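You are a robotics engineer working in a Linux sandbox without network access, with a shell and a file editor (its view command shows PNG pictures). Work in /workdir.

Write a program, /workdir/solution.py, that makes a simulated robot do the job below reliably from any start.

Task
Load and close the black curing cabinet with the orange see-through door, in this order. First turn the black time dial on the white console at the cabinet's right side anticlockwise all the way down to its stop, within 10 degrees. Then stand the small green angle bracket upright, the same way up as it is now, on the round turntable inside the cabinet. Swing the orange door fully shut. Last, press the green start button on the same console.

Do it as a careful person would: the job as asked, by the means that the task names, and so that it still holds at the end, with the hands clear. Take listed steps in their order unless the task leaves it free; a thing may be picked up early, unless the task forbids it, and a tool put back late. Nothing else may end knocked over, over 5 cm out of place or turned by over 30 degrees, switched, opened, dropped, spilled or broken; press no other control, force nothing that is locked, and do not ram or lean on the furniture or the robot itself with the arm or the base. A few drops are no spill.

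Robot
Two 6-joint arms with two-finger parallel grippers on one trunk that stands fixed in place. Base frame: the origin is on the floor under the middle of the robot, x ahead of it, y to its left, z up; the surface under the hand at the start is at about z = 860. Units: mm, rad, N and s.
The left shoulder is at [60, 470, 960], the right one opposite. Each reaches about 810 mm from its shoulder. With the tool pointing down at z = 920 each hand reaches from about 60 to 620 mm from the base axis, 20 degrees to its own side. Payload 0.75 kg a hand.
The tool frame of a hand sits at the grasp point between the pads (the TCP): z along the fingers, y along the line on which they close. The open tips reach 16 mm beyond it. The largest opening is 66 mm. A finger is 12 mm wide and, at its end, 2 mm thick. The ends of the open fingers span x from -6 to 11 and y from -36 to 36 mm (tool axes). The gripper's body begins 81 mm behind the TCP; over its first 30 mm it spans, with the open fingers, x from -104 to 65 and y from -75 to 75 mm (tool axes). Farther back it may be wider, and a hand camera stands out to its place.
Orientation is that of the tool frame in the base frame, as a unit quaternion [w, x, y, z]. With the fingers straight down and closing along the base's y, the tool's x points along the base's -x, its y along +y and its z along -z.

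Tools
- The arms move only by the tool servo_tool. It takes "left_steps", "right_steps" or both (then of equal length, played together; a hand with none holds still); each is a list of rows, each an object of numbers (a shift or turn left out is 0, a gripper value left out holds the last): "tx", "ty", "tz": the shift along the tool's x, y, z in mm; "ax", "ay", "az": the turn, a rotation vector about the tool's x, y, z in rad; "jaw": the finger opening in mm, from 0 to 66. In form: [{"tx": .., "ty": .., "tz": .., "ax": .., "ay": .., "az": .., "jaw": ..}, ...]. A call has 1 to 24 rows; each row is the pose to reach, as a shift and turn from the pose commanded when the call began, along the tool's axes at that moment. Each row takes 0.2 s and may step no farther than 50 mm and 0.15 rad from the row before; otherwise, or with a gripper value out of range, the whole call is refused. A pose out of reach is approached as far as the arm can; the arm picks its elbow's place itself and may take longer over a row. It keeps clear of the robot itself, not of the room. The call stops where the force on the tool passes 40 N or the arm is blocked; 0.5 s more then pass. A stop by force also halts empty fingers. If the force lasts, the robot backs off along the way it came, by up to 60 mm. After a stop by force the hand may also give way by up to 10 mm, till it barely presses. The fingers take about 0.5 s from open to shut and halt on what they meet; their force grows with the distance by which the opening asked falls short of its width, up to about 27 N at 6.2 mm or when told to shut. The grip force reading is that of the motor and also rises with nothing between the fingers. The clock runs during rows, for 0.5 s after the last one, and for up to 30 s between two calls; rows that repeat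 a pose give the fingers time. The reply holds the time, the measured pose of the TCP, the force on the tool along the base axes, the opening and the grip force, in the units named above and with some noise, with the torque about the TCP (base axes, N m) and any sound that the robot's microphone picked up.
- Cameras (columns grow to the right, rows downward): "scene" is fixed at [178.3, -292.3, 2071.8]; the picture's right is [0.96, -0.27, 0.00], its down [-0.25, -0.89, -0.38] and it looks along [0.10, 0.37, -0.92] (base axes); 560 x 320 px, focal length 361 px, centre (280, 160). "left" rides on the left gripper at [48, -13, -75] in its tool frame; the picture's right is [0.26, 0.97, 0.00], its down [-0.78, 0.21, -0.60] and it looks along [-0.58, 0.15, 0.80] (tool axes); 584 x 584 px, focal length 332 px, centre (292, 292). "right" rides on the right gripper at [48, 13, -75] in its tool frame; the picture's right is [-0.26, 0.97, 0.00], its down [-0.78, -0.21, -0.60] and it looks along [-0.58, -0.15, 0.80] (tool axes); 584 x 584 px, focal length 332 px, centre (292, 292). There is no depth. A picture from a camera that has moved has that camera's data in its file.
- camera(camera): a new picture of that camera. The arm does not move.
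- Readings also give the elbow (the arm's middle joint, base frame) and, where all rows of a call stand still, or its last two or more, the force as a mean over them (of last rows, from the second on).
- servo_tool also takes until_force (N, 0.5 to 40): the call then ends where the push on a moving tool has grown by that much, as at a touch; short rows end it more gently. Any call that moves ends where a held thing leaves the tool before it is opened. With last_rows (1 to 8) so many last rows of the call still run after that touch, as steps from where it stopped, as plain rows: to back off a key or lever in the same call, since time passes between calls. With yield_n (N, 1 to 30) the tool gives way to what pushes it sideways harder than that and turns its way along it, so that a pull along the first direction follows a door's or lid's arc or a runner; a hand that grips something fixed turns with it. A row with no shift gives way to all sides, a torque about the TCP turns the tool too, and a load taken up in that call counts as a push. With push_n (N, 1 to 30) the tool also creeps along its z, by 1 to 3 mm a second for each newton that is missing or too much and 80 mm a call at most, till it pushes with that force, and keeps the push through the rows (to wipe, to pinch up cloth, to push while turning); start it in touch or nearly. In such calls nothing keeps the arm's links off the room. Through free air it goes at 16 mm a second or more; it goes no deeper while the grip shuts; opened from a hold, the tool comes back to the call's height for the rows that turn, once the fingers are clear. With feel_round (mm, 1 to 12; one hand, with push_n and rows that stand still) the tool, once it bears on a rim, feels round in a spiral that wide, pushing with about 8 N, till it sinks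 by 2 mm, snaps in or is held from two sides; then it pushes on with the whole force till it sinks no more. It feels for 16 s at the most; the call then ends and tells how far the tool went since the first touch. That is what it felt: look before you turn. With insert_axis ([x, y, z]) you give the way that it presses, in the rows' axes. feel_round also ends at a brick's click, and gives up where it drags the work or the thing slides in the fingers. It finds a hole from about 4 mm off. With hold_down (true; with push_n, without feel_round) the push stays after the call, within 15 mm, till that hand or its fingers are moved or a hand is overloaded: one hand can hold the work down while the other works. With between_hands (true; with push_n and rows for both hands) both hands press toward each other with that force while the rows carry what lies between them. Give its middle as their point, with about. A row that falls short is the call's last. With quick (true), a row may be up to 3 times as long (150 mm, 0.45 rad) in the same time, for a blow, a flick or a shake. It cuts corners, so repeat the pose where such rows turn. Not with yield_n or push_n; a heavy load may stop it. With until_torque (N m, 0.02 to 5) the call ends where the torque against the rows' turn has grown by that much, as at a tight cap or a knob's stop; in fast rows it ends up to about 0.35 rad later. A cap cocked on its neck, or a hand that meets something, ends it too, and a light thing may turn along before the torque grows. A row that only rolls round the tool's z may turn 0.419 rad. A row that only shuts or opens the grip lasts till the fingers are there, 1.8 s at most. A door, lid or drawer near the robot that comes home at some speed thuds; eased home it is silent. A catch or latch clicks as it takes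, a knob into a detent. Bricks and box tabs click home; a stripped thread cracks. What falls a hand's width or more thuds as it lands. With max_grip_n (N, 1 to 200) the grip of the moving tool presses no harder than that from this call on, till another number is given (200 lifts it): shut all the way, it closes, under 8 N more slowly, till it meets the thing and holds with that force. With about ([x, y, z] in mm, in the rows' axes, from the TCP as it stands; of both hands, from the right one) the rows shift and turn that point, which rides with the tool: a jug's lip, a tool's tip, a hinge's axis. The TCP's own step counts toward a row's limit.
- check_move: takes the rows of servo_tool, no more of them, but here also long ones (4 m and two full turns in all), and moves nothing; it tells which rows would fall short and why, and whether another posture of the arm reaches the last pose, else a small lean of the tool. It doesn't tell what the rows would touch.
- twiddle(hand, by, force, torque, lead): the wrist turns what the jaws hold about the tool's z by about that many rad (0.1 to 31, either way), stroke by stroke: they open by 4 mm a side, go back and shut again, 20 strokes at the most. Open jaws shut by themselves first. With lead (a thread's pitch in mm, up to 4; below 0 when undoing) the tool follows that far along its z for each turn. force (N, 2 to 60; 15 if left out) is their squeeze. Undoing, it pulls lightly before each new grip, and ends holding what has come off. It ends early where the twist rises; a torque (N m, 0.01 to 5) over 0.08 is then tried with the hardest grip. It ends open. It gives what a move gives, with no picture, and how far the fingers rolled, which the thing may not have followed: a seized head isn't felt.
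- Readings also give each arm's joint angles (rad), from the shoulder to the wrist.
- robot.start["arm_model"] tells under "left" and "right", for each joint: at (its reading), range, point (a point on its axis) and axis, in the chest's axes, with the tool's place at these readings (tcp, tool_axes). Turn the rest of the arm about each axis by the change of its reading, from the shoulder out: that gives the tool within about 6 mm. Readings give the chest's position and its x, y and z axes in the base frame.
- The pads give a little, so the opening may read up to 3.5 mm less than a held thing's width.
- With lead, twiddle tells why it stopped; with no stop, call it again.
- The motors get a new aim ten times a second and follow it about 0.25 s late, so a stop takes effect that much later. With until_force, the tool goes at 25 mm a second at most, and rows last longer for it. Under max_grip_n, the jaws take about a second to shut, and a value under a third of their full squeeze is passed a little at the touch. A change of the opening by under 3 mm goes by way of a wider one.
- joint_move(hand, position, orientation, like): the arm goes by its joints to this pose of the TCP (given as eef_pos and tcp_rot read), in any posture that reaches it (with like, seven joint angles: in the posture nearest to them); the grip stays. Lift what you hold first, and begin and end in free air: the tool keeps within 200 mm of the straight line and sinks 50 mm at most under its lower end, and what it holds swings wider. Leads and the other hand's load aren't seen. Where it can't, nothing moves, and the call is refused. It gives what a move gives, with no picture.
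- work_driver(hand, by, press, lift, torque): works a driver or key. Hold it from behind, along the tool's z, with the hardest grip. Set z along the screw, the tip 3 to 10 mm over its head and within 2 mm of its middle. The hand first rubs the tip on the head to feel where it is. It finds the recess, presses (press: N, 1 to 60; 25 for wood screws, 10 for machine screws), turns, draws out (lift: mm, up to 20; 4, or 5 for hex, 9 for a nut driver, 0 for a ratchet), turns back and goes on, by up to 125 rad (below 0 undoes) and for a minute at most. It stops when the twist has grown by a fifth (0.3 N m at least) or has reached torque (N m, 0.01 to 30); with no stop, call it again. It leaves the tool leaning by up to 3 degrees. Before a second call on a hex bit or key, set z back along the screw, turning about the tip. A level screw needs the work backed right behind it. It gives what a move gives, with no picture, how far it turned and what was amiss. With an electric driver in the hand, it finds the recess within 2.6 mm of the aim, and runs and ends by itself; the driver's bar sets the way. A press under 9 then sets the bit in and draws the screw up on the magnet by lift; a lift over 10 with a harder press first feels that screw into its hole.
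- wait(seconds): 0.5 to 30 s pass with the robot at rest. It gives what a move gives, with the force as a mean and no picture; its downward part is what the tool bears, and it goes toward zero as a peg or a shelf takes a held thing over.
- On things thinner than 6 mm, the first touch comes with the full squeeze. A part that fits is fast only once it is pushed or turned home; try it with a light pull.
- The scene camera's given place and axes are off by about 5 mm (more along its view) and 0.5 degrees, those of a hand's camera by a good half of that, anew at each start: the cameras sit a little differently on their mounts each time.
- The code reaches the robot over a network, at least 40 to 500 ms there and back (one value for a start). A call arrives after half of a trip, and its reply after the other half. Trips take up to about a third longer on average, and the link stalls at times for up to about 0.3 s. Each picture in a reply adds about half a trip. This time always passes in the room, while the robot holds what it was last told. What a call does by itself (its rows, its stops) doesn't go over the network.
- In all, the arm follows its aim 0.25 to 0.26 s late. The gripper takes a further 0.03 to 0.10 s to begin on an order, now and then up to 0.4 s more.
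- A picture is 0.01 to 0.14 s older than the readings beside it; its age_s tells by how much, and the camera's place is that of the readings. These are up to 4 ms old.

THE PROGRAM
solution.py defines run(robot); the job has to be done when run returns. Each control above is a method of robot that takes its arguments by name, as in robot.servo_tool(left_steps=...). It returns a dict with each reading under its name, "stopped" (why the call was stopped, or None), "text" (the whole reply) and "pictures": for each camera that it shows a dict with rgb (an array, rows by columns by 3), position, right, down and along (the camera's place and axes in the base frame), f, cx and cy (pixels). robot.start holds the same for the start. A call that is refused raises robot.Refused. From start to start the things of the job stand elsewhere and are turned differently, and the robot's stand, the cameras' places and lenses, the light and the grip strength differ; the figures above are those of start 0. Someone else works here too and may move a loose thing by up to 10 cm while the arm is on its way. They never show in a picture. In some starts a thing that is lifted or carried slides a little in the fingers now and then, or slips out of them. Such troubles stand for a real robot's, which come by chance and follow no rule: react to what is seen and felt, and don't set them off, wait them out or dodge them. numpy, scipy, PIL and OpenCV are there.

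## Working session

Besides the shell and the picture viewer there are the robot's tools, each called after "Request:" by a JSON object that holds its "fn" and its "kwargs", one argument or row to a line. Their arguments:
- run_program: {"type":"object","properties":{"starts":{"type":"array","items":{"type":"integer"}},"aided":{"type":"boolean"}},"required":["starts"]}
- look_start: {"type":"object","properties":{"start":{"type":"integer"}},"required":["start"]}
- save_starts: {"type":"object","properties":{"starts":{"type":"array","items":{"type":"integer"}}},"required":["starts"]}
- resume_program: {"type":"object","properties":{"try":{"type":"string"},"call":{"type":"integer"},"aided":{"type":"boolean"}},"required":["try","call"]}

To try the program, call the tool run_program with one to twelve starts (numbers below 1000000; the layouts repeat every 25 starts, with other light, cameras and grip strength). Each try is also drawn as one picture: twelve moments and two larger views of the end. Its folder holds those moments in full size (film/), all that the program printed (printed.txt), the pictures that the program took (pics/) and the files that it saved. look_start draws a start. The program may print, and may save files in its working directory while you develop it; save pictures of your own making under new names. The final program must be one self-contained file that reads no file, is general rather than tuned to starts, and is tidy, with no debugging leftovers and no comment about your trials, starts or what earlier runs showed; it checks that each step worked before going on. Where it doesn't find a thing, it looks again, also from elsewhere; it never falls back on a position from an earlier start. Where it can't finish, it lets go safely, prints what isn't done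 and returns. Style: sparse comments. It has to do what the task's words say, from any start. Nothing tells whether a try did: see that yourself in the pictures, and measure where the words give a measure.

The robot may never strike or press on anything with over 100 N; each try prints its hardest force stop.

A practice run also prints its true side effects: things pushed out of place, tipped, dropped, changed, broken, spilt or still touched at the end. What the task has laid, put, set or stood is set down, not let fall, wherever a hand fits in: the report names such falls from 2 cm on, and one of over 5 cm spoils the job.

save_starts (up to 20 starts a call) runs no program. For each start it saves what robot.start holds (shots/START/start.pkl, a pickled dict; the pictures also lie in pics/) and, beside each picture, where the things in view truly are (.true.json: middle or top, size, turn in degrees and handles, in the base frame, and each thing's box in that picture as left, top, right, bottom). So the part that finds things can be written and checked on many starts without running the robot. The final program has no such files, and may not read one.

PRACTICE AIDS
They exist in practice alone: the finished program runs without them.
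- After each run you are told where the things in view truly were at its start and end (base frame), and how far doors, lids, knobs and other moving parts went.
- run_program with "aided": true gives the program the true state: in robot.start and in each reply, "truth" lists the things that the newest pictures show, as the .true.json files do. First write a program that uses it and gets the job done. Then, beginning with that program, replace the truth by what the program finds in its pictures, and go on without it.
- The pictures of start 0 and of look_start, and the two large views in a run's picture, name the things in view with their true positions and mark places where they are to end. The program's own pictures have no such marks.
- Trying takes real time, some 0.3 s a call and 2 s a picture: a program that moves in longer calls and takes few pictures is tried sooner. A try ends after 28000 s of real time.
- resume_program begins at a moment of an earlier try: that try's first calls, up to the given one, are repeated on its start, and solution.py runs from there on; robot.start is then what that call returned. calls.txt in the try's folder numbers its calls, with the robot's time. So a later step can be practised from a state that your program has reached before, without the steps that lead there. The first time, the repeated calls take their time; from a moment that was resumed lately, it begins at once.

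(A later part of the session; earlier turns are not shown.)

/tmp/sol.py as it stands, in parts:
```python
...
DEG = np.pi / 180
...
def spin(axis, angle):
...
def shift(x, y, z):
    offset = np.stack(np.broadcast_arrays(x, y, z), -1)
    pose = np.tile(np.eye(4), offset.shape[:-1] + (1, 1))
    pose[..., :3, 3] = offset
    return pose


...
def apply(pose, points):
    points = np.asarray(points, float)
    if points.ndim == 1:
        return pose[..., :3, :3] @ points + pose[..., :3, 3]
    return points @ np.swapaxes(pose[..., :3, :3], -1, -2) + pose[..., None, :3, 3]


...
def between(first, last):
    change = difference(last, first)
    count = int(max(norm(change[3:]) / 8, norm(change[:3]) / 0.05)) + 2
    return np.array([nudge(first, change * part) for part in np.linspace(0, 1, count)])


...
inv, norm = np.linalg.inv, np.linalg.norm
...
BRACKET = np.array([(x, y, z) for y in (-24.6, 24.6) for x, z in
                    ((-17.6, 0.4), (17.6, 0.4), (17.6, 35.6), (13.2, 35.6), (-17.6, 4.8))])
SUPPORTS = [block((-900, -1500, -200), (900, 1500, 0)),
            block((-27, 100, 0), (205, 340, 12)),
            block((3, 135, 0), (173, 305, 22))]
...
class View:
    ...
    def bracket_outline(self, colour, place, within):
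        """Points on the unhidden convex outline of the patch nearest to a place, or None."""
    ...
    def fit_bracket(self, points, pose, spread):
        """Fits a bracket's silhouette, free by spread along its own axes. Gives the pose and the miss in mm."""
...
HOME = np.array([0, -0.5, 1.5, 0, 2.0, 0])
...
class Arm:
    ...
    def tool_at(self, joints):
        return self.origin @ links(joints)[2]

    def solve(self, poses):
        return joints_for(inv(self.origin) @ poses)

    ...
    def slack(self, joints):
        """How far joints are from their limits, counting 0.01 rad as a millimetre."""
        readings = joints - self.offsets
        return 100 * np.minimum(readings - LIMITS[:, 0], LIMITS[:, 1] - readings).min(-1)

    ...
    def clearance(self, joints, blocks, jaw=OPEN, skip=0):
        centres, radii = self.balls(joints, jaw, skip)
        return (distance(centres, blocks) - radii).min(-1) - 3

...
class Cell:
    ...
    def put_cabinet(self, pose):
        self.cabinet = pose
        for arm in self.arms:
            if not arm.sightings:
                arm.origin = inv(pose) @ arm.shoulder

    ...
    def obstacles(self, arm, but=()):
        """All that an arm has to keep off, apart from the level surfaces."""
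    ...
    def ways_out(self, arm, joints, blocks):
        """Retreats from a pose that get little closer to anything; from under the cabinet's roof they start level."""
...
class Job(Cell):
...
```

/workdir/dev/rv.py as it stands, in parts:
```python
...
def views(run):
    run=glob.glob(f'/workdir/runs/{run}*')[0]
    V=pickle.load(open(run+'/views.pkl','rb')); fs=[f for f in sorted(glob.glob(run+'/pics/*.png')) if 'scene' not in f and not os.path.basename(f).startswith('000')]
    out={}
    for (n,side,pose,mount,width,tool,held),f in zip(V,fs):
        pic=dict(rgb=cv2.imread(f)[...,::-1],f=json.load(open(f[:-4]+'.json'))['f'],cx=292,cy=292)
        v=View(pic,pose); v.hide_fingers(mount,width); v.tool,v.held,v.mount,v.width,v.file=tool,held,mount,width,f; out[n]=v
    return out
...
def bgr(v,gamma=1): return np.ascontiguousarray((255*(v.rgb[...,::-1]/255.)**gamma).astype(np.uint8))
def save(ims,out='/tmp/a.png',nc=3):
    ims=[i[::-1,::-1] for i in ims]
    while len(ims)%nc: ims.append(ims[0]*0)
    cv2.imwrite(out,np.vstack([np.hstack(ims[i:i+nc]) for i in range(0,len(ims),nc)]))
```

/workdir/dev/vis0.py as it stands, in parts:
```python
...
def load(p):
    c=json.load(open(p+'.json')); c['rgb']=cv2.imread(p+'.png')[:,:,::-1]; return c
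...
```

Request:
{"fn": "run_program", "kwargs": {
  "starts": [136,137,142,144,145,133,135]
}}

```text
start 136: the program ran to its end; ended at 191 s after 113 calls; force stops 0; side effects: none; picture: runs/016_start136/film.png
truly, at the start (base frame, mm): curing cabinet time dial middle [534.0, -260.0, 925.0], turned to 100.0 degrees (shut 0.0, open 100.0); resin bracket middle [383.0, -336.0, 878.0], turned -20.0 degrees; curing cabinet door middle [386.0, 96.0, 991.0], turned to 100.0 degrees (shut 0.0, open 105.0); curing cabinet start button middle [538.0, -327.0, 921.0], slid to -0.0 (shut 0.0, open 3.0); resin bracket middle [395.0, 396.0, 878.0], turned -88.0 degrees; filament spool middle [405.0, 620.0, 885.0], turned -90.0 degrees; curing cabinet power switch middle [536.0, -193.0, 931.0], turned to 44.0 degrees (shut 0.0, open 44.0); filament dryer power switch middle [535.0, 367.0, 920.0], turned to -0.0 degrees (shut 0.0, open 44.0); filament dryer lid middle [627.0, 515.0, 951.0], turned to -0.0 degrees (shut 0.0, open 92.0); resin bracket middle [395.0, 216.0, 878.0], turned -95.0 degrees
truly, at the end (base frame, mm): curing cabinet time dial middle [534.0, -260.0, 925.0], turned to -0.0 degrees (shut 0.0, open 100.0); curing cabinet door middle [509.0, -44.0, 991.0], turned to -0.0 degrees (shut 0.0, open 105.0); curing cabinet start button middle [538.0, -327.0, 921.0], slid to -0.0 (shut 0.0, open 3.0); resin bracket middle [395.0, 396.0, 878.0], turned -88.0 degrees; filament spool middle [405.0, 620.0, 885.0], turned -90.0 degrees; filament dryer power switch middle [535.0, 367.0, 920.0], turned to -0.0 degrees (shut 0.0, open 44.0); resin bracket middle [395.0, 216.0, 878.0], turned -95.0 degrees
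truly, parts that move: curing cabinet time dial turns from 0 (shut) to 100 (open) degrees: 100 at the start, -0 to 100 on the way, -0 at the end; curing cabinet door turns from 0 (shut) to 105 (open) degrees: 100 at the start, -0 to 100 on the way, -0 at the end; curing cabinet start button slides from 0 (shut) to 3 (open) mm: -0 at the start, -0 to 3 on the way, -0 at the end; curing cabinet power switch turns from 0 (shut) to 44 (open) degrees: 44 at the start, 44 to 44 on the way, 44 at the end; filament dryer power switch turns from 0 (shut) to 44 (open) degrees: -0 at the start, -0 to -0 on the way, -0 at the end; filament dryer lid turns from 0 (shut) to 92 (open) degrees: -0 at the start, -0 to -0 on the way, -0 at the end; curing cabinet turntable turns from 0 (shut) to 360 (open) degrees: 0 at the start, -0.5 to 152.4 on the way, 152.4 at the end; vacuum chamber lid turns from 0 (shut) to 92 (open) degrees: -0 at the start, -0 to -0 on the way, -0 at the end
Trying again: the bracket is not in the hand.

start 137: the program ran to its end; ended at 170 s after 111 calls; force stops 0; side effects: bracket tipped; picture: runs/016_start137/film.png
truly, at the start (base frame, mm): curing cabinet time dial middle [584.0, -310.0, 925.0], turned to 100.0 degrees (shut 0.0, open 100.0); resin bracket middle [494.0, -313.0, 878.0], turned 17.0 degrees; curing cabinet door middle [436.0, 46.0, 991.0], turned to 100.0 degrees (shut 0.0, open 105.0); curing cabinet start button middle [588.0, -377.0, 921.0], slid to -0.0 (shut 0.0, open 3.0); filament spool middle [455.0, 570.0, 885.0], turned -90.0 degrees; resin bracket middle [445.0, 350.0, 878.0], turned -88.0 degrees; curing cabinet power switch middle [586.0, -243.0, 931.0], turned to 44.0 degrees (shut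 0.0, open 44.0); filament dryer lid middle [677.0, 465.0, 951.0], turned to -0.0 degrees (shut 0.0, open 92.0); filament printer stop button middle [557.0, 717.0, 927.0], slid to -0.0 (shut 0.0, open 3.0); filament dryer heat dial middle [591.0, 250.0, 921.0], turned to -0.0 degrees (shut 0.0, open 100.0); resin bracket middle [445.0, 170.0, 878.0], turned -95.0 degrees; filament dryer start button middle [594.0, 183.0, 917.0], slid to -0.0 (shut 0.0, open 3.0)
truly, at the end (base frame, mm): curing cabinet time dial middle [584.0, -310.0, 925.0], turned to -0.0 degrees (shut 0.0, open 100.0); curing cabinet door middle [559.0, -94.0, 991.0], turned to -0.0 degrees (shut 0.0, open 105.0); curing cabinet start button middle [588.0, -377.0, 921.0], slid to -0.0 (shut 0.0, open 3.0); filament spool middle [455.0, 570.0, 885.0], turned -90.0 degrees; resin bracket middle [445.0, 350.0, 878.0], turned -88.0 degrees
truly, parts that move: curing cabinet time dial turns from 0 (shut) to 100 (open) degrees: 100 at the start, -0 to 100 on the way, -0 at the end; curing cabinet door turns from 0 (shut) to 105 (open) degrees: 100 at the start, -0 to 100 on the way, -0 at the end; curing cabinet start button slides from 0 (shut) to 3 (open) mm: -0 at the start, -0 to 3 on the way, -0 at the end; curing cabinet power switch turns from 0 (shut) to 44 (open) degrees: 44 at the start, 44 to 44 on the way, 44 at the end; filament dryer lid turns from 0 (shut) to 92 (open) degrees: -0 at the start, -0 to -0 on the way, -0 at the end; filament printer stop button slides from 0 (shut) to 3 (open) mm: -0 at the start, -0 to -0 on the way, -0 at the end; filament dryer heat dial turns from 0 (shut) to 100 (open) degrees: -0 at the start, -0 to -0 on the way, -0 at the end; filament dryer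 start button slides from 0 (shut) to 3 (open) mm: -0 at the start, -0 to -0 on the way, -0 at the end
Trying again: the bracket is not in the hand.

start 142: the program ran to its end; ended at 169 s after 110 calls; force stops 0; side effects: none; picture: runs/016_start142/film.png
truly, at the start (base frame, mm): curing cabinet time dial middle [534.0, -260.0, 925.0], turned to 100.0 degrees (shut 0.0, open 100.0); resin bracket middle [410.0, -341.0, 878.0], turned 21.0 degrees; curing cabinet turntable plate top [630.0, -40.0, 882.0], turned -90.0 degrees; curing cabinet door middle [386.0, 96.0, 991.0], turned to 100.0 degrees (shut 0.0, open 105.0); curing cabinet start button middle [538.0, -327.0, 921.0], slid to -0.0 (shut 0.0, open 3.0); curing cabinet power switch middle [536.0, -193.0, 931.0], turned to 44.0 degrees (shut 0.0, open 44.0); resin bracket middle [362.0, 350.0, 878.0], turned -88.0 degrees; filament dryer heat dial middle [541.0, 300.0, 921.0], turned to -0.0 degrees (shut 0.0, open 100.0); curing cabinet turntable middle [630.0, -40.0, 878.0], turned to 0.0 degrees (shut 0.0, open 360.0)
truly, at the end (base frame, mm): curing cabinet time dial middle [534.0, -260.0, 925.0], turned to -0.0 degrees (shut 0.0, open 100.0); curing cabinet turntable plate top [630.0, -40.0, 882.0], turned 69.0 degrees; curing cabinet door middle [509.0, -44.0, 991.0], turned to -0.0 degrees (shut 0.0, open 105.0); curing cabinet start button middle [538.0, -327.0, 921.0], slid to -0.0 (shut 0.0, open 3.0); resin bracket middle [362.0, 350.0, 878.0], turned -88.0 degrees; filament spool middle [405.0, 620.0, 885.0], turned -90.0 degrees; filament dryer heat dial middle [541.0, 300.0, 921.0], turned to -0.0 degrees (shut 0.0, open 100.0)
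truly, parts that move: curing cabinet time dial turns from 0 (shut) to 100 (open) degrees: 100 at the start, -0 to 100 on the way, -0 at the end; curing cabinet door turns from 0 (shut) to 105 (open) degrees: 100 at the start, -0 to 100 on the way, -0 at the end; curing cabinet start button slides from 0 (shut) to 3 (open) mm: -0 at the start, -0 to 3 on the way, -0 at the end; curing cabinet power switch turns from 0 (shut) to 44 (open) degrees: 44 at the start, 44 to 44 on the way, 44 at the end; filament dryer heat dial turns from 0 (shut) to 100 (open) degrees: -0 at the start, -0 to -0 on the way, -0 at the end; curing cabinet turntable turns from 0 (shut) to 360 (open) degrees: 0 at the start, -0.2 to 159.1 on the way, 159.1 at the end; vacuum chamber lid turns from 0 (shut) to 92 (open) degrees: -0 at the start, -0 to -0 on the way, -0 at the end; print bench motor mount drawer slides from 0 (shut) to 328 (open) mm: 0 at the start, 0 to 0 on the way, 0 at the end
Trying again: the bracket is not in the hand.

start 144: the program ran to its end; ended at 167 s after 116 calls; force stops 0; side effects: none; picture: runs/016_start144/film.png
truly, at the start (base frame, mm): curing cabinet time dial middle [484.0, -310.0, 925.0], turned to 100.0 degrees (shut 0.0, open 100.0); resin bracket middle [405.0, -205.0, 878.0], turned -73.0 degrees; curing cabinet door middle [336.0, 46.0, 991.0], turned to 100.0 degrees (shut 0.0, open 105.0); curing cabinet start button middle [488.0, -377.0, 921.0], slid to -0.0 (shut 0.0, open 3.0); filament dryer lid middle [577.0, 465.0, 951.0], turned to -0.0 degrees (shut 0.0, open 92.0); filament spool middle [355.0, 570.0, 885.0], turned -90.0 degrees; resin bracket middle [345.0, 401.0, 878.0], turned -88.0 degrees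; filament dryer power switch middle [484.0, 317.0, 920.0], turned to -0.0 degrees (shut 0.0, open 44.0); filament dryer heat dial middle [491.0, 250.0, 921.0], turned to -0.0 degrees (shut 0.0, open 100.0); filament printer stop button middle [457.0, 717.0, 927.0], slid to -0.0 (shut 0.0, open 3.0); resin bracket middle [345.0, 221.0, 878.0], turned -95.0 degrees; vacuum chamber lid middle [571.0, -670.0, 977.0], turned to -0.0 degrees (shut 0.0, open 92.0); filament dryer start button middle [494.0, 183.0, 917.0], slid to -0.0 (shut 0.0, open 3.0); curing cabinet turntable middle [580.0, -90.0, 878.0], turned to 0.0 degrees (shut 0.0, open 360.0); curing cabinet cord middle [761.0, -318.0, 872.0]
truly, at the end (base frame, mm): curing cabinet time dial middle [484.0, -310.0, 925.0], turned to -0.0 degrees (shut 0.0, open 100.0); curing cabinet door middle [459.0, -94.0, 991.0], turned to -0.0 degrees (shut 0.0, open 105.0); curing cabinet start button middle [488.0, -377.0, 921.0], slid to -0.0 (shut 0.0, open 3.0); filament spool middle [355.0, 570.0, 885.0], turned -90.0 degrees; resin bracket middle [345.0, 401.0, 878.0], turned -88.0 degrees; filament dryer power switch middle [484.0, 317.0, 920.0], turned to -0.0 degrees (shut 0.0, open 44.0); filament dryer lid middle [577.0, 465.0, 951.0], turned to -0.0 degrees (shut 0.0, open 92.0); filament printer stop button middle [457.0, 717.0, 927.0], slid to -0.0 (shut 0.0, open 3.0); resin bracket middle [345.0, 221.0, 878.0], turned -95.0 degrees; vacuum chamber lid middle [571.0, -670.0, 977.0], turned to -0.0 degrees (shut 0.0, open 92.0); filament dryer heat dial middle [491.0, 250.0, 921.0], turned to -0.0 degrees (shut 0.0, open 100.0)
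truly, parts that move: curing cabinet time dial turns from 0 (shut) to 100 (open) degrees: 100 at the start, -0 to 100 on the way, -0 at the end; curing cabinet door turns from 0 (shut) to 105 (open) degrees: 100 at the start, -0 to 100 on the way, -0 at the end; curing cabinet start button slides from 0 (shut) to 3 (open) mm: -0 at the start, -0 to 3 on the way, -0 at the end; filament dryer lid turns from 0 (shut) to 92 (open) degrees: -0 at the start, -0 to -0 on the way, -0 at the end; filament dryer power switch turns from 0 (shut) to 44 (open) degrees: -0 at the start, -0 to -0 on the way, -0 at the end; filament dryer heat dial turns from 0 (shut) to 100 (open) degrees: -0 at the start, -0 to -0 on the way, -0 at the end; filament printer stop button slides from 0 (shut) to 3 (open) mm: -0 at the start, -0 to -0 on the way, -0 at the end; vacuum chamber lid turns from 0 (shut) to 92 (open) degrees: -0 at the start, -0 to -0 on the way, -0 at the end
Trying again: the bracket is not in the hand.

start 145: the program ran to its end; ended at 177 s after 112 calls; force stops 0; side effects: none; picture: runs/016_start145/film.png
truly, at the start (base frame, mm): curing cabinet time dial middle [534.0, -260.0, 925.0], turned to 100.0 degrees (shut 0.0, open 100.0); resin bracket middle [390.0, -294.0, 878.0], turned 98.0 degrees; curing cabinet door middle [386.0, 96.0, 991.0], turned to 100.0 degrees (shut 0.0, open 105.0); curing cabinet start button middle [538.0, -327.0, 921.0], slid to -0.0 (shut 0.0, open 3.0); resin bracket middle [395.0, 404.0, 878.0], turned -88.0 degrees; filament spool middle [405.0, 620.0, 885.0], turned -90.0 degrees; filament dryer lid middle [627.0, 515.0, 951.0], turned to -0.0 degrees (shut 0.0, open 92.0); curing cabinet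 power switch middle [536.0, -193.0, 931.0], turned to 44.0 degrees (shut 0.0, open 44.0); filament dryer start button middle [544.0, 233.0, 917.0], slid to -0.0 (shut 0.0, open 3.0); resin bracket middle [395.0, 224.0, 878.0], turned -95.0 degrees; filament printer start button middle [507.0, 830.0, 927.0], slid to -0.0 (shut 0.0, open 3.0)
truly, at the end (base frame, mm): curing cabinet time dial middle [534.0, -260.0, 925.0], turned to -0.0 degrees (shut 0.0, open 100.0); curing cabinet door middle [509.0, -44.0, 991.0], turned to -0.0 degrees (shut 0.0, open 105.0); curing cabinet start button middle [538.0, -327.0, 921.0], slid to -0.0 (shut 0.0, open 3.0); resin bracket middle [395.0, 404.0, 878.0], turned -88.0 degrees; filament spool middle [405.0, 620.0, 885.0], turned -90.0 degrees; resin bracket middle [395.0, 224.0, 878.0], turned -95.0 degrees
truly, parts that move: curing cabinet time dial turns from 0 (shut) to 100 (open) degrees: 100 at the start, -0 to 100 on the way, -0 at the end; curing cabinet door turns from 0 (shut) to 105 (open) degrees: 100 at the start, -0 to 100 on the way, -0 at the end; curing cabinet start button slides from 0 (shut) to 3 (open) mm: -0 at the start, -0 to 3 on the way, -0 at the end; filament dryer lid turns from 0 (shut) to 92 (open) degrees: -0 at the start, -0 to -0 on the way, -0 at the end; curing cabinet power switch turns from 0 (shut) to 44 (open) degrees: 44 at the start, 44 to 44 on the way, 44 at the end; filament dryer start button slides from 0 (shut) to 3 (open) mm: -0 at the start, -0 to -0 on the way, -0 at the end; filament printer start button slides from 0 (shut) to 3 (open) mm: -0 at the start, -0 to -0 on the way, -0 at the end; vacuum chamber lid turns from 0 (shut) to 92 (open) degrees: -0 at the start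, -0 to -0 on the way, -0 at the end
Trying again: the bracket is not in the hand.

start 133: the program ran to its end; ended at 167 s after 111 calls; force stops 0; side effects: none; picture: runs/016_start133/film.png
truly, at the start (base frame, mm): curing cabinet time dial middle [484.0, -310.0, 925.0], turned to 100.0 degrees (shut 0.0, open 100.0); resin bracket middle [339.0, -149.0, 878.0], turned -69.0 degrees; curing cabinet door middle [336.0, 46.0, 991.0], turned to 100.0 degrees (shut 0.0, open 105.0); curing cabinet start button middle [488.0, -377.0, 921.0], slid to -0.0 (shut 0.0, open 3.0); filament dryer lid middle [577.0, 465.0, 951.0], turned to -0.0 degrees (shut 0.0, open 92.0); resin bracket middle [345.0, 408.0, 878.0], turned -88.0 degrees; filament spool middle [355.0, 570.0, 885.0], turned -90.0 degrees; filament dryer power switch middle [484.0, 317.0, 920.0], turned to -0.0 degrees (shut 0.0, open 44.0); filament dryer heat dial middle [491.0, 250.0, 921.0], turned to -0.0 degrees (shut 0.0, open 100.0); filament printer stop button middle [457.0, 717.0, 927.0], slid to -0.0 (shut 0.0, open 3.0); resin bracket middle [345.0, 228.0, 878.0], turned -95.0 degrees; vacuum chamber lid middle [571.0, -670.0, 977.0], turned to -0.0 degrees (shut 0.0, open 92.0); filament printer start button middle [457.0, 780.0, 927.0], slid to -0.0 (shut 0.0, open 3.0); filament printer power switch middle [447.0, 843.0, 926.0], turned to -0.0 degrees (shut 0.0, open 44.0)
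truly, at the end (base frame, mm): curing cabinet time dial middle [484.0, -310.0, 925.0], turned to -0.0 degrees (shut 0.0, open 100.0); curing cabinet door middle [459.0, -94.0, 991.0], turned to -0.0 degrees (shut 0.0, open 105.0); curing cabinet start button middle [488.0, -377.0, 921.0], slid to -0.0 (shut 0.0, open 3.0); filament spool middle [355.0, 570.0, 885.0], turned -90.0 degrees; resin bracket middle [345.0, 408.0, 878.0], turned -88.0 degrees; filament dryer power switch middle [484.0, 317.0, 920.0], turned to -0.0 degrees (shut 0.0, open 44.0); filament dryer lid middle [577.0, 465.0, 951.0], turned to -0.0 degrees (shut 0.0, open 92.0); resin bracket middle [345.0, 228.0, 878.0], turned -95.0 degrees; filament printer stop button middle [457.0, 717.0, 927.0], slid to -0.0 (shut 0.0, open 3.0); filament dryer heat dial middle [491.0, 250.0, 921.0], turned to -0.0 degrees (shut 0.0, open 100.0); vacuum chamber lid middle [571.0, -670.0, 977.0], turned to -0.0 degrees (shut 0.0, open 92.0)
truly, parts that move: curing cabinet time dial turns from 0 (shut) to 100 (open) degrees: 100 at the start, -0 to 100 on the way, -0 at the end; curing cabinet door turns from 0 (shut) to 105 (open) degrees: 100 at the start, -0 to 100 on the way, -0 at the end; curing cabinet start button slides from 0 (shut) to 3 (open) mm: -0 at the start, -0 to 3 on the way, -0 at the end; filament dryer lid turns from 0 (shut) to 92 (open) degrees: -0 at the start, -0 to -0 on the way, -0 at the end; filament dryer power switch turns from 0 (shut) to 44 (open) degrees: -0 at the start, -0 to -0 on the way, -0 at the end; filament dryer heat dial turns from 0 (shut) to 100 (open) degrees: -0 at the start, -0 to -0 on the way, -0 at the end; filament printer stop button slides from 0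 (shut) to 3 (open) mm: -0 at the start, -0 to -0 on the way, -0 at the end; vacuum chamber lid turns from 0 (shut) to 92 (open) degrees: -0 at the start, -0 to -0 on the way, -0 at the end
Trying again: the bracket is not in the hand.

start 135: the program ran to its end; ended at 85 s after 54 calls; force stops 0; side effects: none; picture: runs/016_start135/film.png
truly, at the start (base frame, mm): curing cabinet time dial middle [484.0, -210.0, 925.0], turned to 100.0 degrees (shut 0.0, open 100.0); resin bracket middle [369.0, -230.0, 878.0], turned -162.0 degrees; curing cabinet turntable plate top [580.0, 10.0, 882.0], turned -90.0 degrees; curing cabinet door middle [336.0, 146.0, 991.0], turned to 100.0 degrees (shut 0.0, open 105.0); curing cabinet start button middle [488.0, -277.0, 921.0], slid to -0.0 (shut 0.0, open 3.0); curing cabinet power switch middle [486.0, -143.0, 931.0], turned to 44.0 degrees (shut 0.0, open 44.0); resin bracket middle [345.0, 263.0, 878.0], turned -95.0 degrees; curing cabinet turntable middle [580.0, 10.0, 878.0], turned to 0.0 degrees (shut 0.0, open 360.0); filament dryer start button middle [494.0, 283.0, 917.0], slid to -0.0 (shut 0.0, open 3.0); filament dryer heat dial middle [491.0, 350.0, 921.0], turned to -0.0 degrees (shut 0.0, open 100.0)
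truly, at the end (base frame, mm): curing cabinet time dial middle [484.0, -210.0, 925.0], turned to -0.0 degrees (shut 0.0, open 100.0); resin bracket middle [423.0, 19.0, 878.0], turned -71.0 degrees; curing cabinet turntable plate top [580.0, 10.0, 882.0], turned -90.0 degrees; curing cabinet door middle [336.0, 146.0, 991.0], turned to 100.0 degrees (shut 0.0, open 105.0); curing cabinet turntable middle [580.0, 10.0, 878.0], turned to 0.0 degrees (shut 0.0, open 360.0); print bench motor mount drawer middle [450.0, -70.0, 693.0], slid to 0.0 (shut 0.0, open 328.0); filament dryer start button middle [494.0, 283.0, 917.0], slid to -0.0 (shut 0.0, open 3.0); resin bracket middle [345.0, 263.0, 878.0], turned -95.0 degrees; curing cabinet cord middle [761.0, -218.0, 872.0]; filament dryer heat dial middle [491.0, 350.0, 921.0], turned to -0.0 degrees (shut 0.0, open 100.0); resin bracket middle [345.0, 443.0, 878.0], turned -88.0 degrees; filament dryer power switch middle [484.0, 417.0, 920.0], turned to -0.0 degrees (shut 0.0, open 44.0); print bench tape drawer middle [450.0, -70.0, 558.0], slid to 0.0 (shut 0.0, open 328.0); filament dryer cord middle [761.0, 342.0, 872.0]; curing cabinet plug middle [881.0, -230.0, 960.0], turned -90.0 degrees; filament dryer lid middle [577.0, 565.0, 951.0], turned to -0.0 degrees (shut 0.0, open 92.0)
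truly, parts that move: curing cabinet time dial turns from 0 (shut) to 100 (open) degrees: 100 at the start, -0 to 100 on the way, -0 at the end; curing cabinet door turns from 0 (shut) to 105 (open) degrees: 100 at the start, 100 to 100 on the way, 100 at the end; curing cabinet start button slides from 0 (shut) to 3 (open) mm: -0 at the start, -0 to -0 on the way, -0 at the end; curing cabinet power switch turns from 0 (shut) to 44 (open) degrees: 44 at the start, 44 to 44 on the way, 44 at the end; curing cabinet turntable turns from 0 (shut) to 360 (open) degrees: 0 at the start, 0 to 0 on the way, 0 at the end; filament dryer start button slides from 0 (shut) to 3 (open) mm: -0 at the start, -0 to -0 on the way, -0 at the end; filament dryer heat dial turns from 0 (shut) to 100 (open) degrees: -0 at the start, -0 to -0 on the way, -0 at the end; filament dryer power switch turns from 0 (shut) to 44 (open) degrees: -0 at the start, -0 to -0 on the way, -0 at the end
Trying again: the bracket is not in the hand.
Trying again: the right arm has no free way.
Trying again: the right arm has no free way.
Giving up: the right arm has no free way. Not done: stand the green bracket on the turntable; shut the door; put back what stood in the door's way; press start.
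Trying again: the right arm has no free way.
Trying again: the right arm has no free way.
```

```bash
cd /workdir && python dev/sum.py 016 | cut -c1-260 | grep -v "^   | dial"; tail -32 runs/016_start135/log.txt | cut -c1-190
```

```text
016_start133 {'r': '482.6 -311.9 859.2'} Fmax30 
   Pr16.6 grasp[0] goal[ 76. 220. 22.] h0.0 (-154,162 h21 m0.13) (-154,162 h21 m0.15) w49.3 
   !INJECT ('frac', 0.4) 
   !INJECT at [-85. 220.  36.] h0.0 tilt0.0 width 0.2 
   !check_hold: Trouble the bracket is not in the hand (-90,227 h-19 m0.19) 
   Pr15.5 grasp[0] goal[ 76. 220. 22.] h-10.0 (-91,228 h-19 m0.16) (-90,227 h-19 m0.14) w48.9 H0.23/1.8 H0.41/2.4 (75,220 h-10 m0.24) | door100.0 dial-50.5 door21.0 door0.0 dial-49.7 c0.18 | | dial-49.9 c0.45 |
016_start135 {'r': '487.9 -206.8 858.7'} Fmax28 
   Pr16.6 grasp[0] goal[ 70. 232. 22.] h20.0 (-123,-21 h-73 m0.27) (-123,-21 h-73 m0.20) w49.2 
   !INJECT ('x', -60) 
   !INJECT at [-61.8 232.   36. ] h20.0 tilt0.0 width 0.0 
   !check_hold: Trouble the bracket is not in the hand 
   !load_bracket: Trouble the right arm has no free way 
   !measure_door: Trouble the right arm has no free way 
   !load_bracket: Trouble the right arm has no free way 
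   !measure_door: Trouble the right arm has no free way 
   !load_bracket: Trouble the right arm has no free way
016_start136 {'r': '547.9 -262.4 859.4'} Fmax35 
   Pr16.6 grasp[4] goal[ 70. 232. 22.] h-170.0 (-160,-79 h69 m0.44) (-160,-78 h69 m0.47) w48.9 
   !INJECT ('x', -60) 
   !INJECT at [-61.8 232.   36. ] h-170.0 tilt0.0 width 0.0 
   !check_hold: Trouble the bracket is not in the hand (-57,232 h-168 m0.37) 
   Pr16.6 grasp[4] goal[ 70. 232. 22.] h-170.0 (-58,232 h-169 m0.25) (-58,233 h-169 m0.20) w49.0 H0.23/0.2 H0.12/0.9 (68,232 h-167 m0.35) | door99.5 dial-49.2 door14.0 door0.0 dial-49.9 c0.17 | | dial-48.9 c0.41 |
016_start137 {'r': '596.9 -310.2 858.'} Fmax39 
   Pr16.6 grasp[4] goal[ 58. 234. 22.] h-170.0 (-98,-3 h106 m0.29) (-99,-3 h106 m0.29) w49.5 
   !INJECT ('x', 10) 
   !INJECT at [  2.4 234.   36. ] h-170.0 tilt0.0 width 0.4 
   !check_hold: Trouble the bracket is not in the hand (-60,233 h-2 m0.28) 
   Pr16.6 grasp[0] goal[ 58. 234. 22.] h20.0 (-59,234 h-2 m0.19) (-60,234 h-2 m0.19) w49.2 H0.28/0.8 H0.10/1.4 (56,234 h20 m0.31) | door100.5 dial-49.3 door30.5 door0.0 dial-49.7 c0.15 | | dial-49.1 c0.45 |
016_start142 {'r': '547. -266. 857.7'} Fmax29 
   Pr16.6 grasp[4] goal[ 70. 232. 22.] h-170.0 (-132,-83 h110 m0.28) (-133,-82 h110 m0.26) w49.1 
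   !INJECT ('frac', 0.4) 
   !INJECT at [-106.8   90.5   28.8] h153.9 tilt0.0 width 0.2 
   !check_hold: Trouble the bracket is not in the hand (-123,96 h163 m0.31) 
   Pr16.6 grasp[4] goal[ 70. 232. 22.] h-170.0 (-120,96 h163 m0.30) (-121,96 h163 m0.36) w49.0 H0.17/0.9 H0.07/0.4 (70,231 h-164 m0.38) | door99.5 dial-49.8 door15.5 door0.0 dial-50.2 c0.23 | | dial-49.9 c0.47 |
016_start144 {'r': '483.2 -303.9 857.5'} Fmax32 
   Pr10.9 grasp[0] goal[ 88. 220. 22.] h10.0 (-88,105 h17 m0.26) (-88,105 h17 m0.27) w49.2 
   !INJECT ('x', -60) 
   !INJECT at [-61.4 220.   36. ] h10.0 tilt0.0 width 0.0 
   !check_hold: Trouble the bracket is not in the hand (-60,218 h10 m0.32) 
   Pr16.6 grasp[0] goal[ 76. 220. 22.] h0.0 (-60,218 h10 m0.15) (-60,218 h10 m0.17) w49.4 H0.24/1.5 H0.14/0.8 (78,219 h-0 m0.21) | door99.5 dial-50.5 door25.5 door0.0 dial-49.8 c0.16 | | dial-49.9 c0.44 |
016_start145 {'r': '535.1 -252.7 858.1'} Fmax35 
   Pr10.1 grasp[4] goal[ 88. 220. 22.] h-170.0 (-152,-37 h-172 m0.20) (-151,-37 h-171 m0.31) w49.3 
   !INJECT ('x', -60) 
   !INJECT at [-61.4 220.   36. ] h-170.0 tilt0.0 width 0.0 
   !check_hold: Trouble the bracket is not in the hand (-66,224 h-173 m0.30) 
   Pr16.6 grasp[4] goal[ 70. 232. 22.] h-170.0 (-67,224 h-173 m0.20) (-66,224 h-173 m0.20) w48.9 H0.27/0.7 H0.11/0.6 (65,232 h-165 m0.26) | door98.5 dial-49.1 door20.5 door0.0 dial-50.6 c0.19 | | dial-49.7 c0.46 |
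follow [0.0s] #32 r t52.7 tcp[-180.  179.  241.] e[-0.3  0.5 -1.5] 0.7d F[-11 -18 -11] w66.0 q[100  42  87  15 165 -63]  
view [0.0s] #33 right share0 dm[-0.9 -2.4  4.9]
follow [0.0s] #34 r t54.5 tcp[-131.  103.  244.] e[0.8 0.5 1.4] 0.2d F[14 15  8] w66.0 q[ 82  27 110  17 158 -67]  
view [0.0s] #35 right share0 dm[-0.9 -2.4  4.9]
follow [0.0s] #36 r t56.7 tcp[-114.    8.  154.] e[-2.1 -1.3 -2.1] 0.3d F[1 1 3] w66.0 q[ 79  34 129 -16 172 -67]  
view [0.0s] #37 right share0 dm[-0.9 -2.4  4.9]
find_bracket [0.2s] green [-123.   -21.2    0.1] h-72.8 tilt0.1 miss0.33
plan_delivery [0.1s] right room16.6 grasp[0] goal[ 70. 232.  22.] h20.0 tilt0.0
follow [0.0s] #39 r t64.9 tcp[-137.   28.   73.] e[ 0.6  0.8 -1.7] 0.7d F[ -8 -14   0] w66.0 q[105  58 135 -58 178 236]  
view [0.0s] #40 right share0 dm[-0.9 -2.4  4.9]
find_bracket [0.2s] green [-123.2  -21.4    0.2] h-73.1 tilt0.0 miss0.27
follow [0.0s] #41 r t66.6 tcp[-129.    4.   51.] e[1.9 1.1 0.4] 0.6d F[ 9 16 -4] w66.0 q[101  56 147 -59 168 239]  
follow [0.0s] #42 r t67.6 tcp[-131.    3.   49.] e[-0.4  0.5 -1.2] 0.3d F[2 1 3] w66.0 q[101  57 148 -59 169 240]  
view [0.0s] #43 right share0 dm[-0.9 -2.4  4.9]
find_bracket [0.2s] green [-123.2  -21.4    0.2] h-73.1 tilt0.0 miss0.20
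follow [0.0s] #44 r t69.2 tcp[-128.   -6.   40.] e[-0.5  0.6 -0.6] 0.3d F[ 9 15 -5] w66.0 q[ 99  56 152 -59 165 240]  
follow [0.0s] #45 r t70.7 tcp[-122.  -26.   23.] e[-0.1 -0.4 -0.3] 0.4d F[ 9 15 -4] w66.0 q[ 96  55 160 -61 157 242]  
grip [0.0s] #46 r 0 -> 49.2 F23.3
  !INJECT ('x', -60)
follow [0.0s] #47 r t76.4 tcp[-58. 232.  55.] e[-1.8 -2.  -3.7] 0.5d F[ -8 -16   1] w49.2 q[109  63 133 -85  72 127]  
  !INJECT at [-61.8 232.   36. ] h20.0 tilt0.0 width 0.0
follow [0.0s] #50 r t81.0 tcp[ 73. 231.  57.] e[-1.8 -2.9 -1.5] 0.6d F[-17 -22   0] w0.0 q[ 88  94  75 -54  80  78]  
view [0.0s] #51 right share0 dm[-0.9 -2.4  4.9]
  !check_hold: Trouble the bracket is not in the hand
follow [0.0s] #52 r t82.4 tcp[ 73. 231.  73.] e[-0.   0.1 10. ] 0.5d F[ 0  1 -8] w0.0 q[ 88  92  73 -53  82  76]  
follow [0.0s] #53 r t84.0 tcp[ 32. 215.  72.] e[ 0.8 -1.  -0.8] 0.2d F[15 21 -2] w0.0 q[ 92  73 109 -66  70  95]  
grip [0.0s] #54 r 66.0 -> 66.1 F0.1
  !load_bracket: Trouble the right arm has no free way
  !measure_door: Trouble the right arm has no free way
  !load_bracket: Trouble the right arm has no free way
  !measure_door: Trouble the right arm has no free way
  !load_bracket: Trouble the right arm has no free way
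```

```bash
cd /workdir && grep -A28 "INJECT at" runs/016_start137/log.txt | cut -c1-150; cat > /tmp/t.py <<'E'
import sys; sys.path.insert(0,'/workdir/dev')
from rv import *
V=views('016_start137'); ks=sorted(V); print(ks)
ims=[]
for n in ks:
    if 36<=n<=72:
        im=bgr(V[n],0.7)[::-1,::-1].copy(); cv2.putText(im,str(n),(10,30),0,1,(0,0,255),2); ims.append(cv2.resize(im,(400,400),interpolation=cv2.INTER_AREA))
while len(ims)%4: ims.append(ims[0]*0)
cv2.imwrite('/tmp/a.png',np.vstack([np.hstack(ims[i:i+4]) for i in range(0,len(ims),4)]))
E
python /tmp/t.py
```

```text
  !INJECT at [  2.4 234.   36. ] h-170.0 tilt0.0 width 0.4
follow [0.0s] #47 r t72.8 tcp[ 51. 233.  57.] e[-0.5  0.3 -1.5] 0.1d F[-24 -20  -1] w0.4 q[ 69  94  75 -54  77  78]  
view [0.0s] #48 right share0 dm[-2.2  1.2  3.1]
  !check_hold: Trouble the bracket is not in the hand
follow [0.0s] #49 r t74.0 tcp[ 51. 234.  68.] e[0.6 0.1 6.1] 0.5d F[-2 -2 -9] w0.4 q[ 69  93  74 -53  79  77]  
follow [0.0s] #50 r t75.4 tcp[  6. 225.  70.] e[-0.7 -0.3  2.2] 0.4d F[22 19 -2] w0.4 q[ 73  74 109 -66  68  96]  
grip [0.0s] #51 r 66.0 -> 65.8 F0.0
follow [0.0s] #52 r t78.7 tcp[-104.  231.  158.] e[0.5 0.2 3.4] 0.3d F[ 1  1 -9] w65.8 q[ 92  45 128 -70  97 113]  
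view [0.0s] #53 right share0 dm[-2.2  1.2  3.1]
follow [0.0s] #54 r t81.0 tcp[-109.  211.  168.] e[ 1.  -1.5 -1.1] 0.5d F[-22 -20 -11] w65.8 q[ 75  61  80  -9 148  32]  
view [0.0s] #55 right share0 dm[-2.2  1.2  3.1]
find_bracket [0.2s] green [-59.7 233.2  -0. ] h-2.2 tilt0.0 miss0.28
plan_delivery [0.0s] right room16.6 grasp[0] goal[ 58. 234.  22.] h20.0 tilt0.0
follow [0.0s] #56 r t83.9 tcp[-109.  235.   74.] e[ 1.5  0.2 -0.5] 0.2d F[1 4 5] w65.8 q[ 96  57 139 -90  90 148]  
view [0.0s] #57 right share0 dm[-2.2  1.2  3.1]
find_bracket [0.2s] green [-58.9 233.7   0.4] h-2.5 tilt0.0 miss0.19
follow [0.0s] #58 r t85.5 tcp[-83. 235.  52.] e[1.3 0.2 1.7] 0.5d F[-14 -16   1] w65.8 q[ 92  65 133 -92  86 148]  
follow [0.0s] #59 r t86.4 tcp[-82. 236.  52.] e[1.9 1.6 1.1] 0.7d F[-4 -5  3] w65.8 q[ 92  65 132 -92  85 148]  
follow [0.0s] #60 r t87.2 tcp[-86. 234.  46.] e[-1.7 -0.4 -4.2] 0.6d F[3 2 5] w65.8 q[ 92  65 133 -91  86 147]  
follow [0.0s] #61 r t88.0 tcp[-85. 236.  50.] e[-0.7  1.4 -0.2] 0.4d F[  0  -3 -10] w65.8 q[ 92  65 133 -92  86 148]  
view [0.0s] #62 right share0 dm[-2.2  1.2  3.1]
find_bracket [0.2s] green [-59.6 233.7   0.6] h-2.3 tilt0.0 miss0.19
follow [0.0s] #63 r t89.5 tcp[-75. 236.  41.] e[-0.1  1.7  0.1] 0.4d F[-14 -17   1] w65.8 q[ 90  68 130 -92  84 147]  
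follow [0.0s] #64 r t90.9 tcp[-56. 234.  23.] e[-0.4  0.8 -0.3] 0.3d F[-15 -17   3] w65.8 q[ 87  74 125 -92  81 146]  
grip [0.0s] #65 r 0 -> 49.2 F33.2
follow [0.0s] #66 r t94.1 tcp[-80. 233.  57.] e[-0.  -2.3 -2.5] 0.6d F[13 16 -5] w49.2 q[ 82  53 152 -81  48 110]  
view [0.0s] #67 right share0 dm[-2.2  1.2  3.1]
check_hold [0.0s] 0.28938847670410867 [-85.1 231.8  34.3] h20.0 tilt0.8
follow [0.0s] #68 r t96.6 tcp[ 61. 234.  57.] e[-0.6 -1.1 -1.2] 0.3d F[-28 -20  -2] w49.2 q[ 64  96  71 -32  73  45]  
[7, 9, 11, 13, 15, 17, 27, 29, 31, 33, 35, 38, 40, 48, 53, 55, 57, 62, 67, 69, 77, 79, 81, 83, 85, 93, 99, 101, 110]
```

View /tmp/a.png

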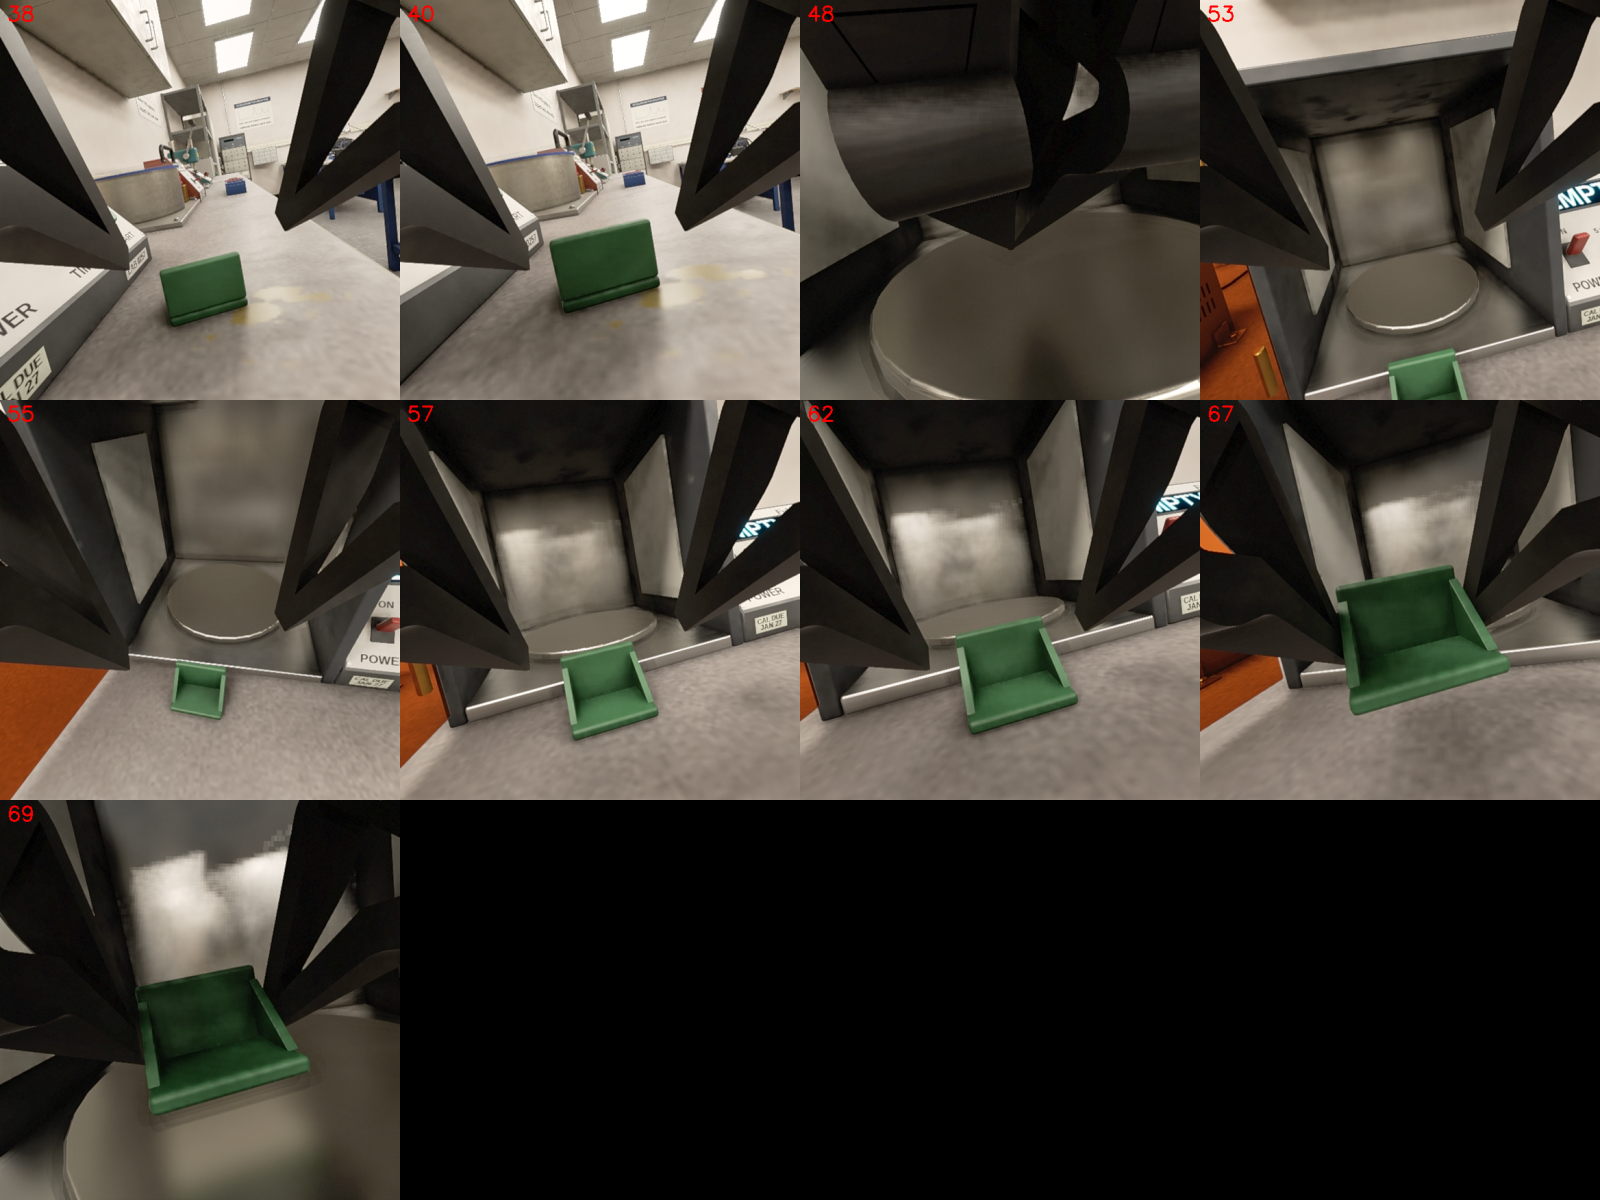

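```bash
cd /workdir && cat dev/t_plan.py | head -30; cat > /tmp/t.py <<'E'
import sys,pickle; sys.path.insert(0,'/tmp')
from sol import *
np.set_printoptions(suppress=True,linewidth=200,precision=1)
import glob
class R: start=pickle.load(open(glob.glob('/workdir/shots/*/start.pkl')[0],'rb'))
j=Job(R); j.put_cabinet(shift(487.9,-206.8,858.7)); j.unexplored=False; j.door=100*DEG
a,l=j.arms; a.calibrated=True; l.readings=HOME.copy()
a.readings=np.array([92,73,109,-66,70,95])/100
for ph in (0,1):
    if ph: j.brackets['green']=shift(75,231,22)@spin(Z,.35)
    blocks=j.obstacles(a)+l.blocks()+SUPPORTS
    print('now',a.clearance(a.joints,blocks),[(i,round(float(a.clearance(a.joints,[b])))) for i,b in enumerate(blocks) if a.clearance(a.joints,[b])<25])
    W=j.ways_out(a,a.joints,blocks); print([a.tool_at(w[-1])[:3,3].round() for w in W])
    tool=a.tool; back=-tool[:3,2]*(1,1,0)
    for away,up in product((90,190,300),(15,70)):
        corner=shift(*0.7*away*back)@tool
        path=a.solve(np.vstack([between(tool,corner),between(corner,shift(*away*back+(0,0,up))@tool)]))
        c=a.clearance(path,blocks); print(away,up,a.slack(path).min().round(),c.min().round(),c.argmin(),len(c),np.abs(np.diff(path,axis=0)).max().round(2),[i for i,b in enumerate(blocks) if a.clearance(path[c.argmin()],[b])<c.min()+.1])
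E
python /tmp/t.py
```

```text
import sys,pickle,json,time; sys.path.insert(0,'/tmp'); sys.path.insert(0,'dev')
from sol import *
np.set_printoptions(suppress=True,linewidth=200,precision=1)
def truth(s):
    T={}
    for c in ['scene','left','right']:
        for t in json.load(open(f'shots/{s}/pics/000_{c}.true.json'))['things']: T[(t['name'],tuple(t.get('centre',t.get('top'))))]=t
    return list(T.values())
class R:
    class Refused(Exception): pass
def make(s):
    r=R(); r.start=pickle.load(open(f'shots/{s}/start.pkl','rb')); th=truth(s)
    D=np.array([t for t in th if t['name']=='curing cabinet time dial'][0]['pivot'])-[0,0,58]
    j=Job(r); j.put_cabinet(shift(*D)); j.unexplored=False; j.door=100*DEG
    for t in th:
        if t['name']=='resin bracket' and t['yaw']!=-88:
            P=shift(*(np.array(t['centre'])-D-[0,0,18]))@spin(Z,(t['yaw']+90)*DEG)
            if t['yaw']!=-95: j.brackets['green']=P
            elif j.in_sweep(P[:3,3]): j.brackets['yellow']=P
    for a in j.arms: a.readings=HOME.copy()
    return j,D
def d(p): return f"{p.arm.side[0]} w{p.room:.0f} g{[i for i,g in enumerate(GRASPS+DRAGS) if g is p.grasp][0]} ({p.goal[0,3]:.0f},{p.goal[1,3]:.0f},{heading_of(p.goal)/DEG:.0f})"
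if __name__=='__main__':
  for s in map(int,sys.argv[1:] or range(25)):
    j,D=make(s); t=time.time()
    arm = max(j.by_nearness(CONSOLE), key=lambda each: min(j.plan_twist(each, -DIAL_STOP)[0], -15)); arm.calibrated=True
    line=f'{s} {D[:2]} dial {arm.side[0]} {j.plan_twist(arm,50*DEG)[0]:.0f} |'
    try:
        for k in range(3):
            p=j.plan_delivery('green',j.brackets['green'],ON_TURNTABLE, norm(ON_TURNTABLE[:, :3, 3] - PLATE, axis=1) / 8); line+=' '+d(p); j.brackets['green']=p.goal; p.arm.calibrated=True
now -1.1603851318359375 [(1, -1), (3, 1)]
[array([ 34., 213.,  75.])]
90 15 43.0 -8.0 3 12 0.05 [1]
90 70 43.0 -20.0 11 18 0.05 [3]
190 15 41.0 -8.0 3 21 0.05 [1]
190 70 41.0 -8.0 3 26 0.05 [1]
300 15 41.0 -8.0 3 31 0.05 [1]
300 70 41.0 -8.0 3 35 0.05 [1]
now -1.1603851318359375 [(1, -1), (3, 1), (21, 16)]
[array([ 34., 213.,  75.])]
90 15 43.0 -8.0 3 12 0.05 [1]
90 70 43.0 -20.0 11 18 0.05 [3]
190 15 41.0 -8.0 3 21 0.05 [1]
190 70 41.0 -8.0 3 26 0.05 [1]
300 15 41.0 -8.0 3 31 0.05 [1]
300 70 41.0 -8.0 3 35 0.05 [1]
```

```bash
cd /workdir && cat > /tmp/t.py <<'E'
import sys; sys.path.insert(0,'/workdir/dev')
from rv import *
S=np.array([0.03, 0.12, 0.03, 7, 1.5, 7])
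H=[]
for run in sorted(glob.glob('/workdir/runs/015_*')):
    for n,v in views(os.path.basename(run)).items():
        if v.held is not None and v.width>40:
            e=v.tool@inv(v.held); p=v.bracket_outline('green',apply(e,(0,0,16)),45)
            if p is not None:
                pose,miss=v.fit_bracket(p,e,S); H.append((v,p,pose,miss))
print(len(H),np.round([h[3] for h in H],2).tolist())
mid=shift(6,0,16.5)
for dx,dz,t in [(0,6,0),(0,12,0),(0,18,0),(10,0,0),(-10,0,0),(0,0,15),(0,0,-15),(0,0,30),(0,0,-30),(0,10,20),(0,10,-20)]:
    res=[]
    for v,p,pose,_ in H:
        e=pose@mid@shift(dx,0,dz)@spin(Y,t*DEG)@inv(mid)
        row=[]
        for rounds in range(3):
            e,m=v.fit_bracket(p,e,S); d=apply(e,BRACKET)-apply(pose,BRACKET); row+=[m,norm(d,axis=1).max()]
        res.append(row)
    res=np.array(res); print((dx,dz,t),'med',np.round(np.median(res,0),2).tolist(),'max',np.round(res.max(0),2).tolist())
E
python /tmp/t.py
```

```text
30 [0.18, 0.07, 0.24, 0.04, 0.19, 0.1, 0.15, 0.25, 0.14, 0.13, 0.26, 0.09, 0.1, 0.21, 0.06, 0.19, 0.07, 0.35, 0.27, 0.16, 0.17, 0.25, 0.12, 0.07, 0.13, 0.3, 0.12, 0.24, 0.23, 0.13]
(0, 6, 0) med [0.29, 0.8, 0.11, 0.8, 0.11, 0.81] max [0.37, 2.29, 0.29, 3.03, 0.27, 3.38]
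(0, 12, 0) med [0.45, 1.53, 0.11, 1.53, 0.11, 1.55] max [0.74, 2.82, 0.3, 3.34, 0.28, 3.58]
(0, 18, 0) med [0.62, 2.17, 0.15, 1.9, 0.13, 1.86] max [2.3, 36.6, 2.15, 36.68, 2.15, 36.72]
(10, 0, 0) med [0.41, 1.33, 0.12, 1.16, 0.1, 1.22] max [0.52, 5.43, 0.3, 4.24, 0.28, 4.28]
(-10, 0, 0) med [0.39, 0.87, 0.14, 0.75, 0.12, 0.8] max [0.54, 5.68, 0.29, 3.49, 0.27, 3.35]
(0, 0, 15) med [0.46, 6.78, 0.2, 5.89, 0.14, 4.87] max [0.9, 21.27, 0.72, 22.01, 0.7, 22.07]
(0, 0, -15) med [0.36, 7.12, 0.19, 6.19, 0.15, 5.45] max [0.55, 10.17, 0.39, 10.59, 0.39, 10.58]
(0, 0, 30) med [0.75, 16.73, 0.32, 16.71, 0.24, 16.33] max [1.61, 44.16, 0.89, 47.38, 0.76, 49.14]
(0, 0, -30) med [0.51, 15.35, 0.31, 15.49, 0.28, 15.45] max [1.0, 20.6, 0.6, 23.34, 0.6, 24.41]
(0, 10, 20) med [0.66, 9.96, 0.24, 8.41, 0.22, 7.26] max [0.84, 21.59, 0.71, 22.04, 0.71, 22.08]
(0, 10, -20) med [0.68, 9.0, 0.22, 8.68, 0.19, 8.39] max [0.84, 14.78, 0.42, 17.3, 0.4, 18.57]
```

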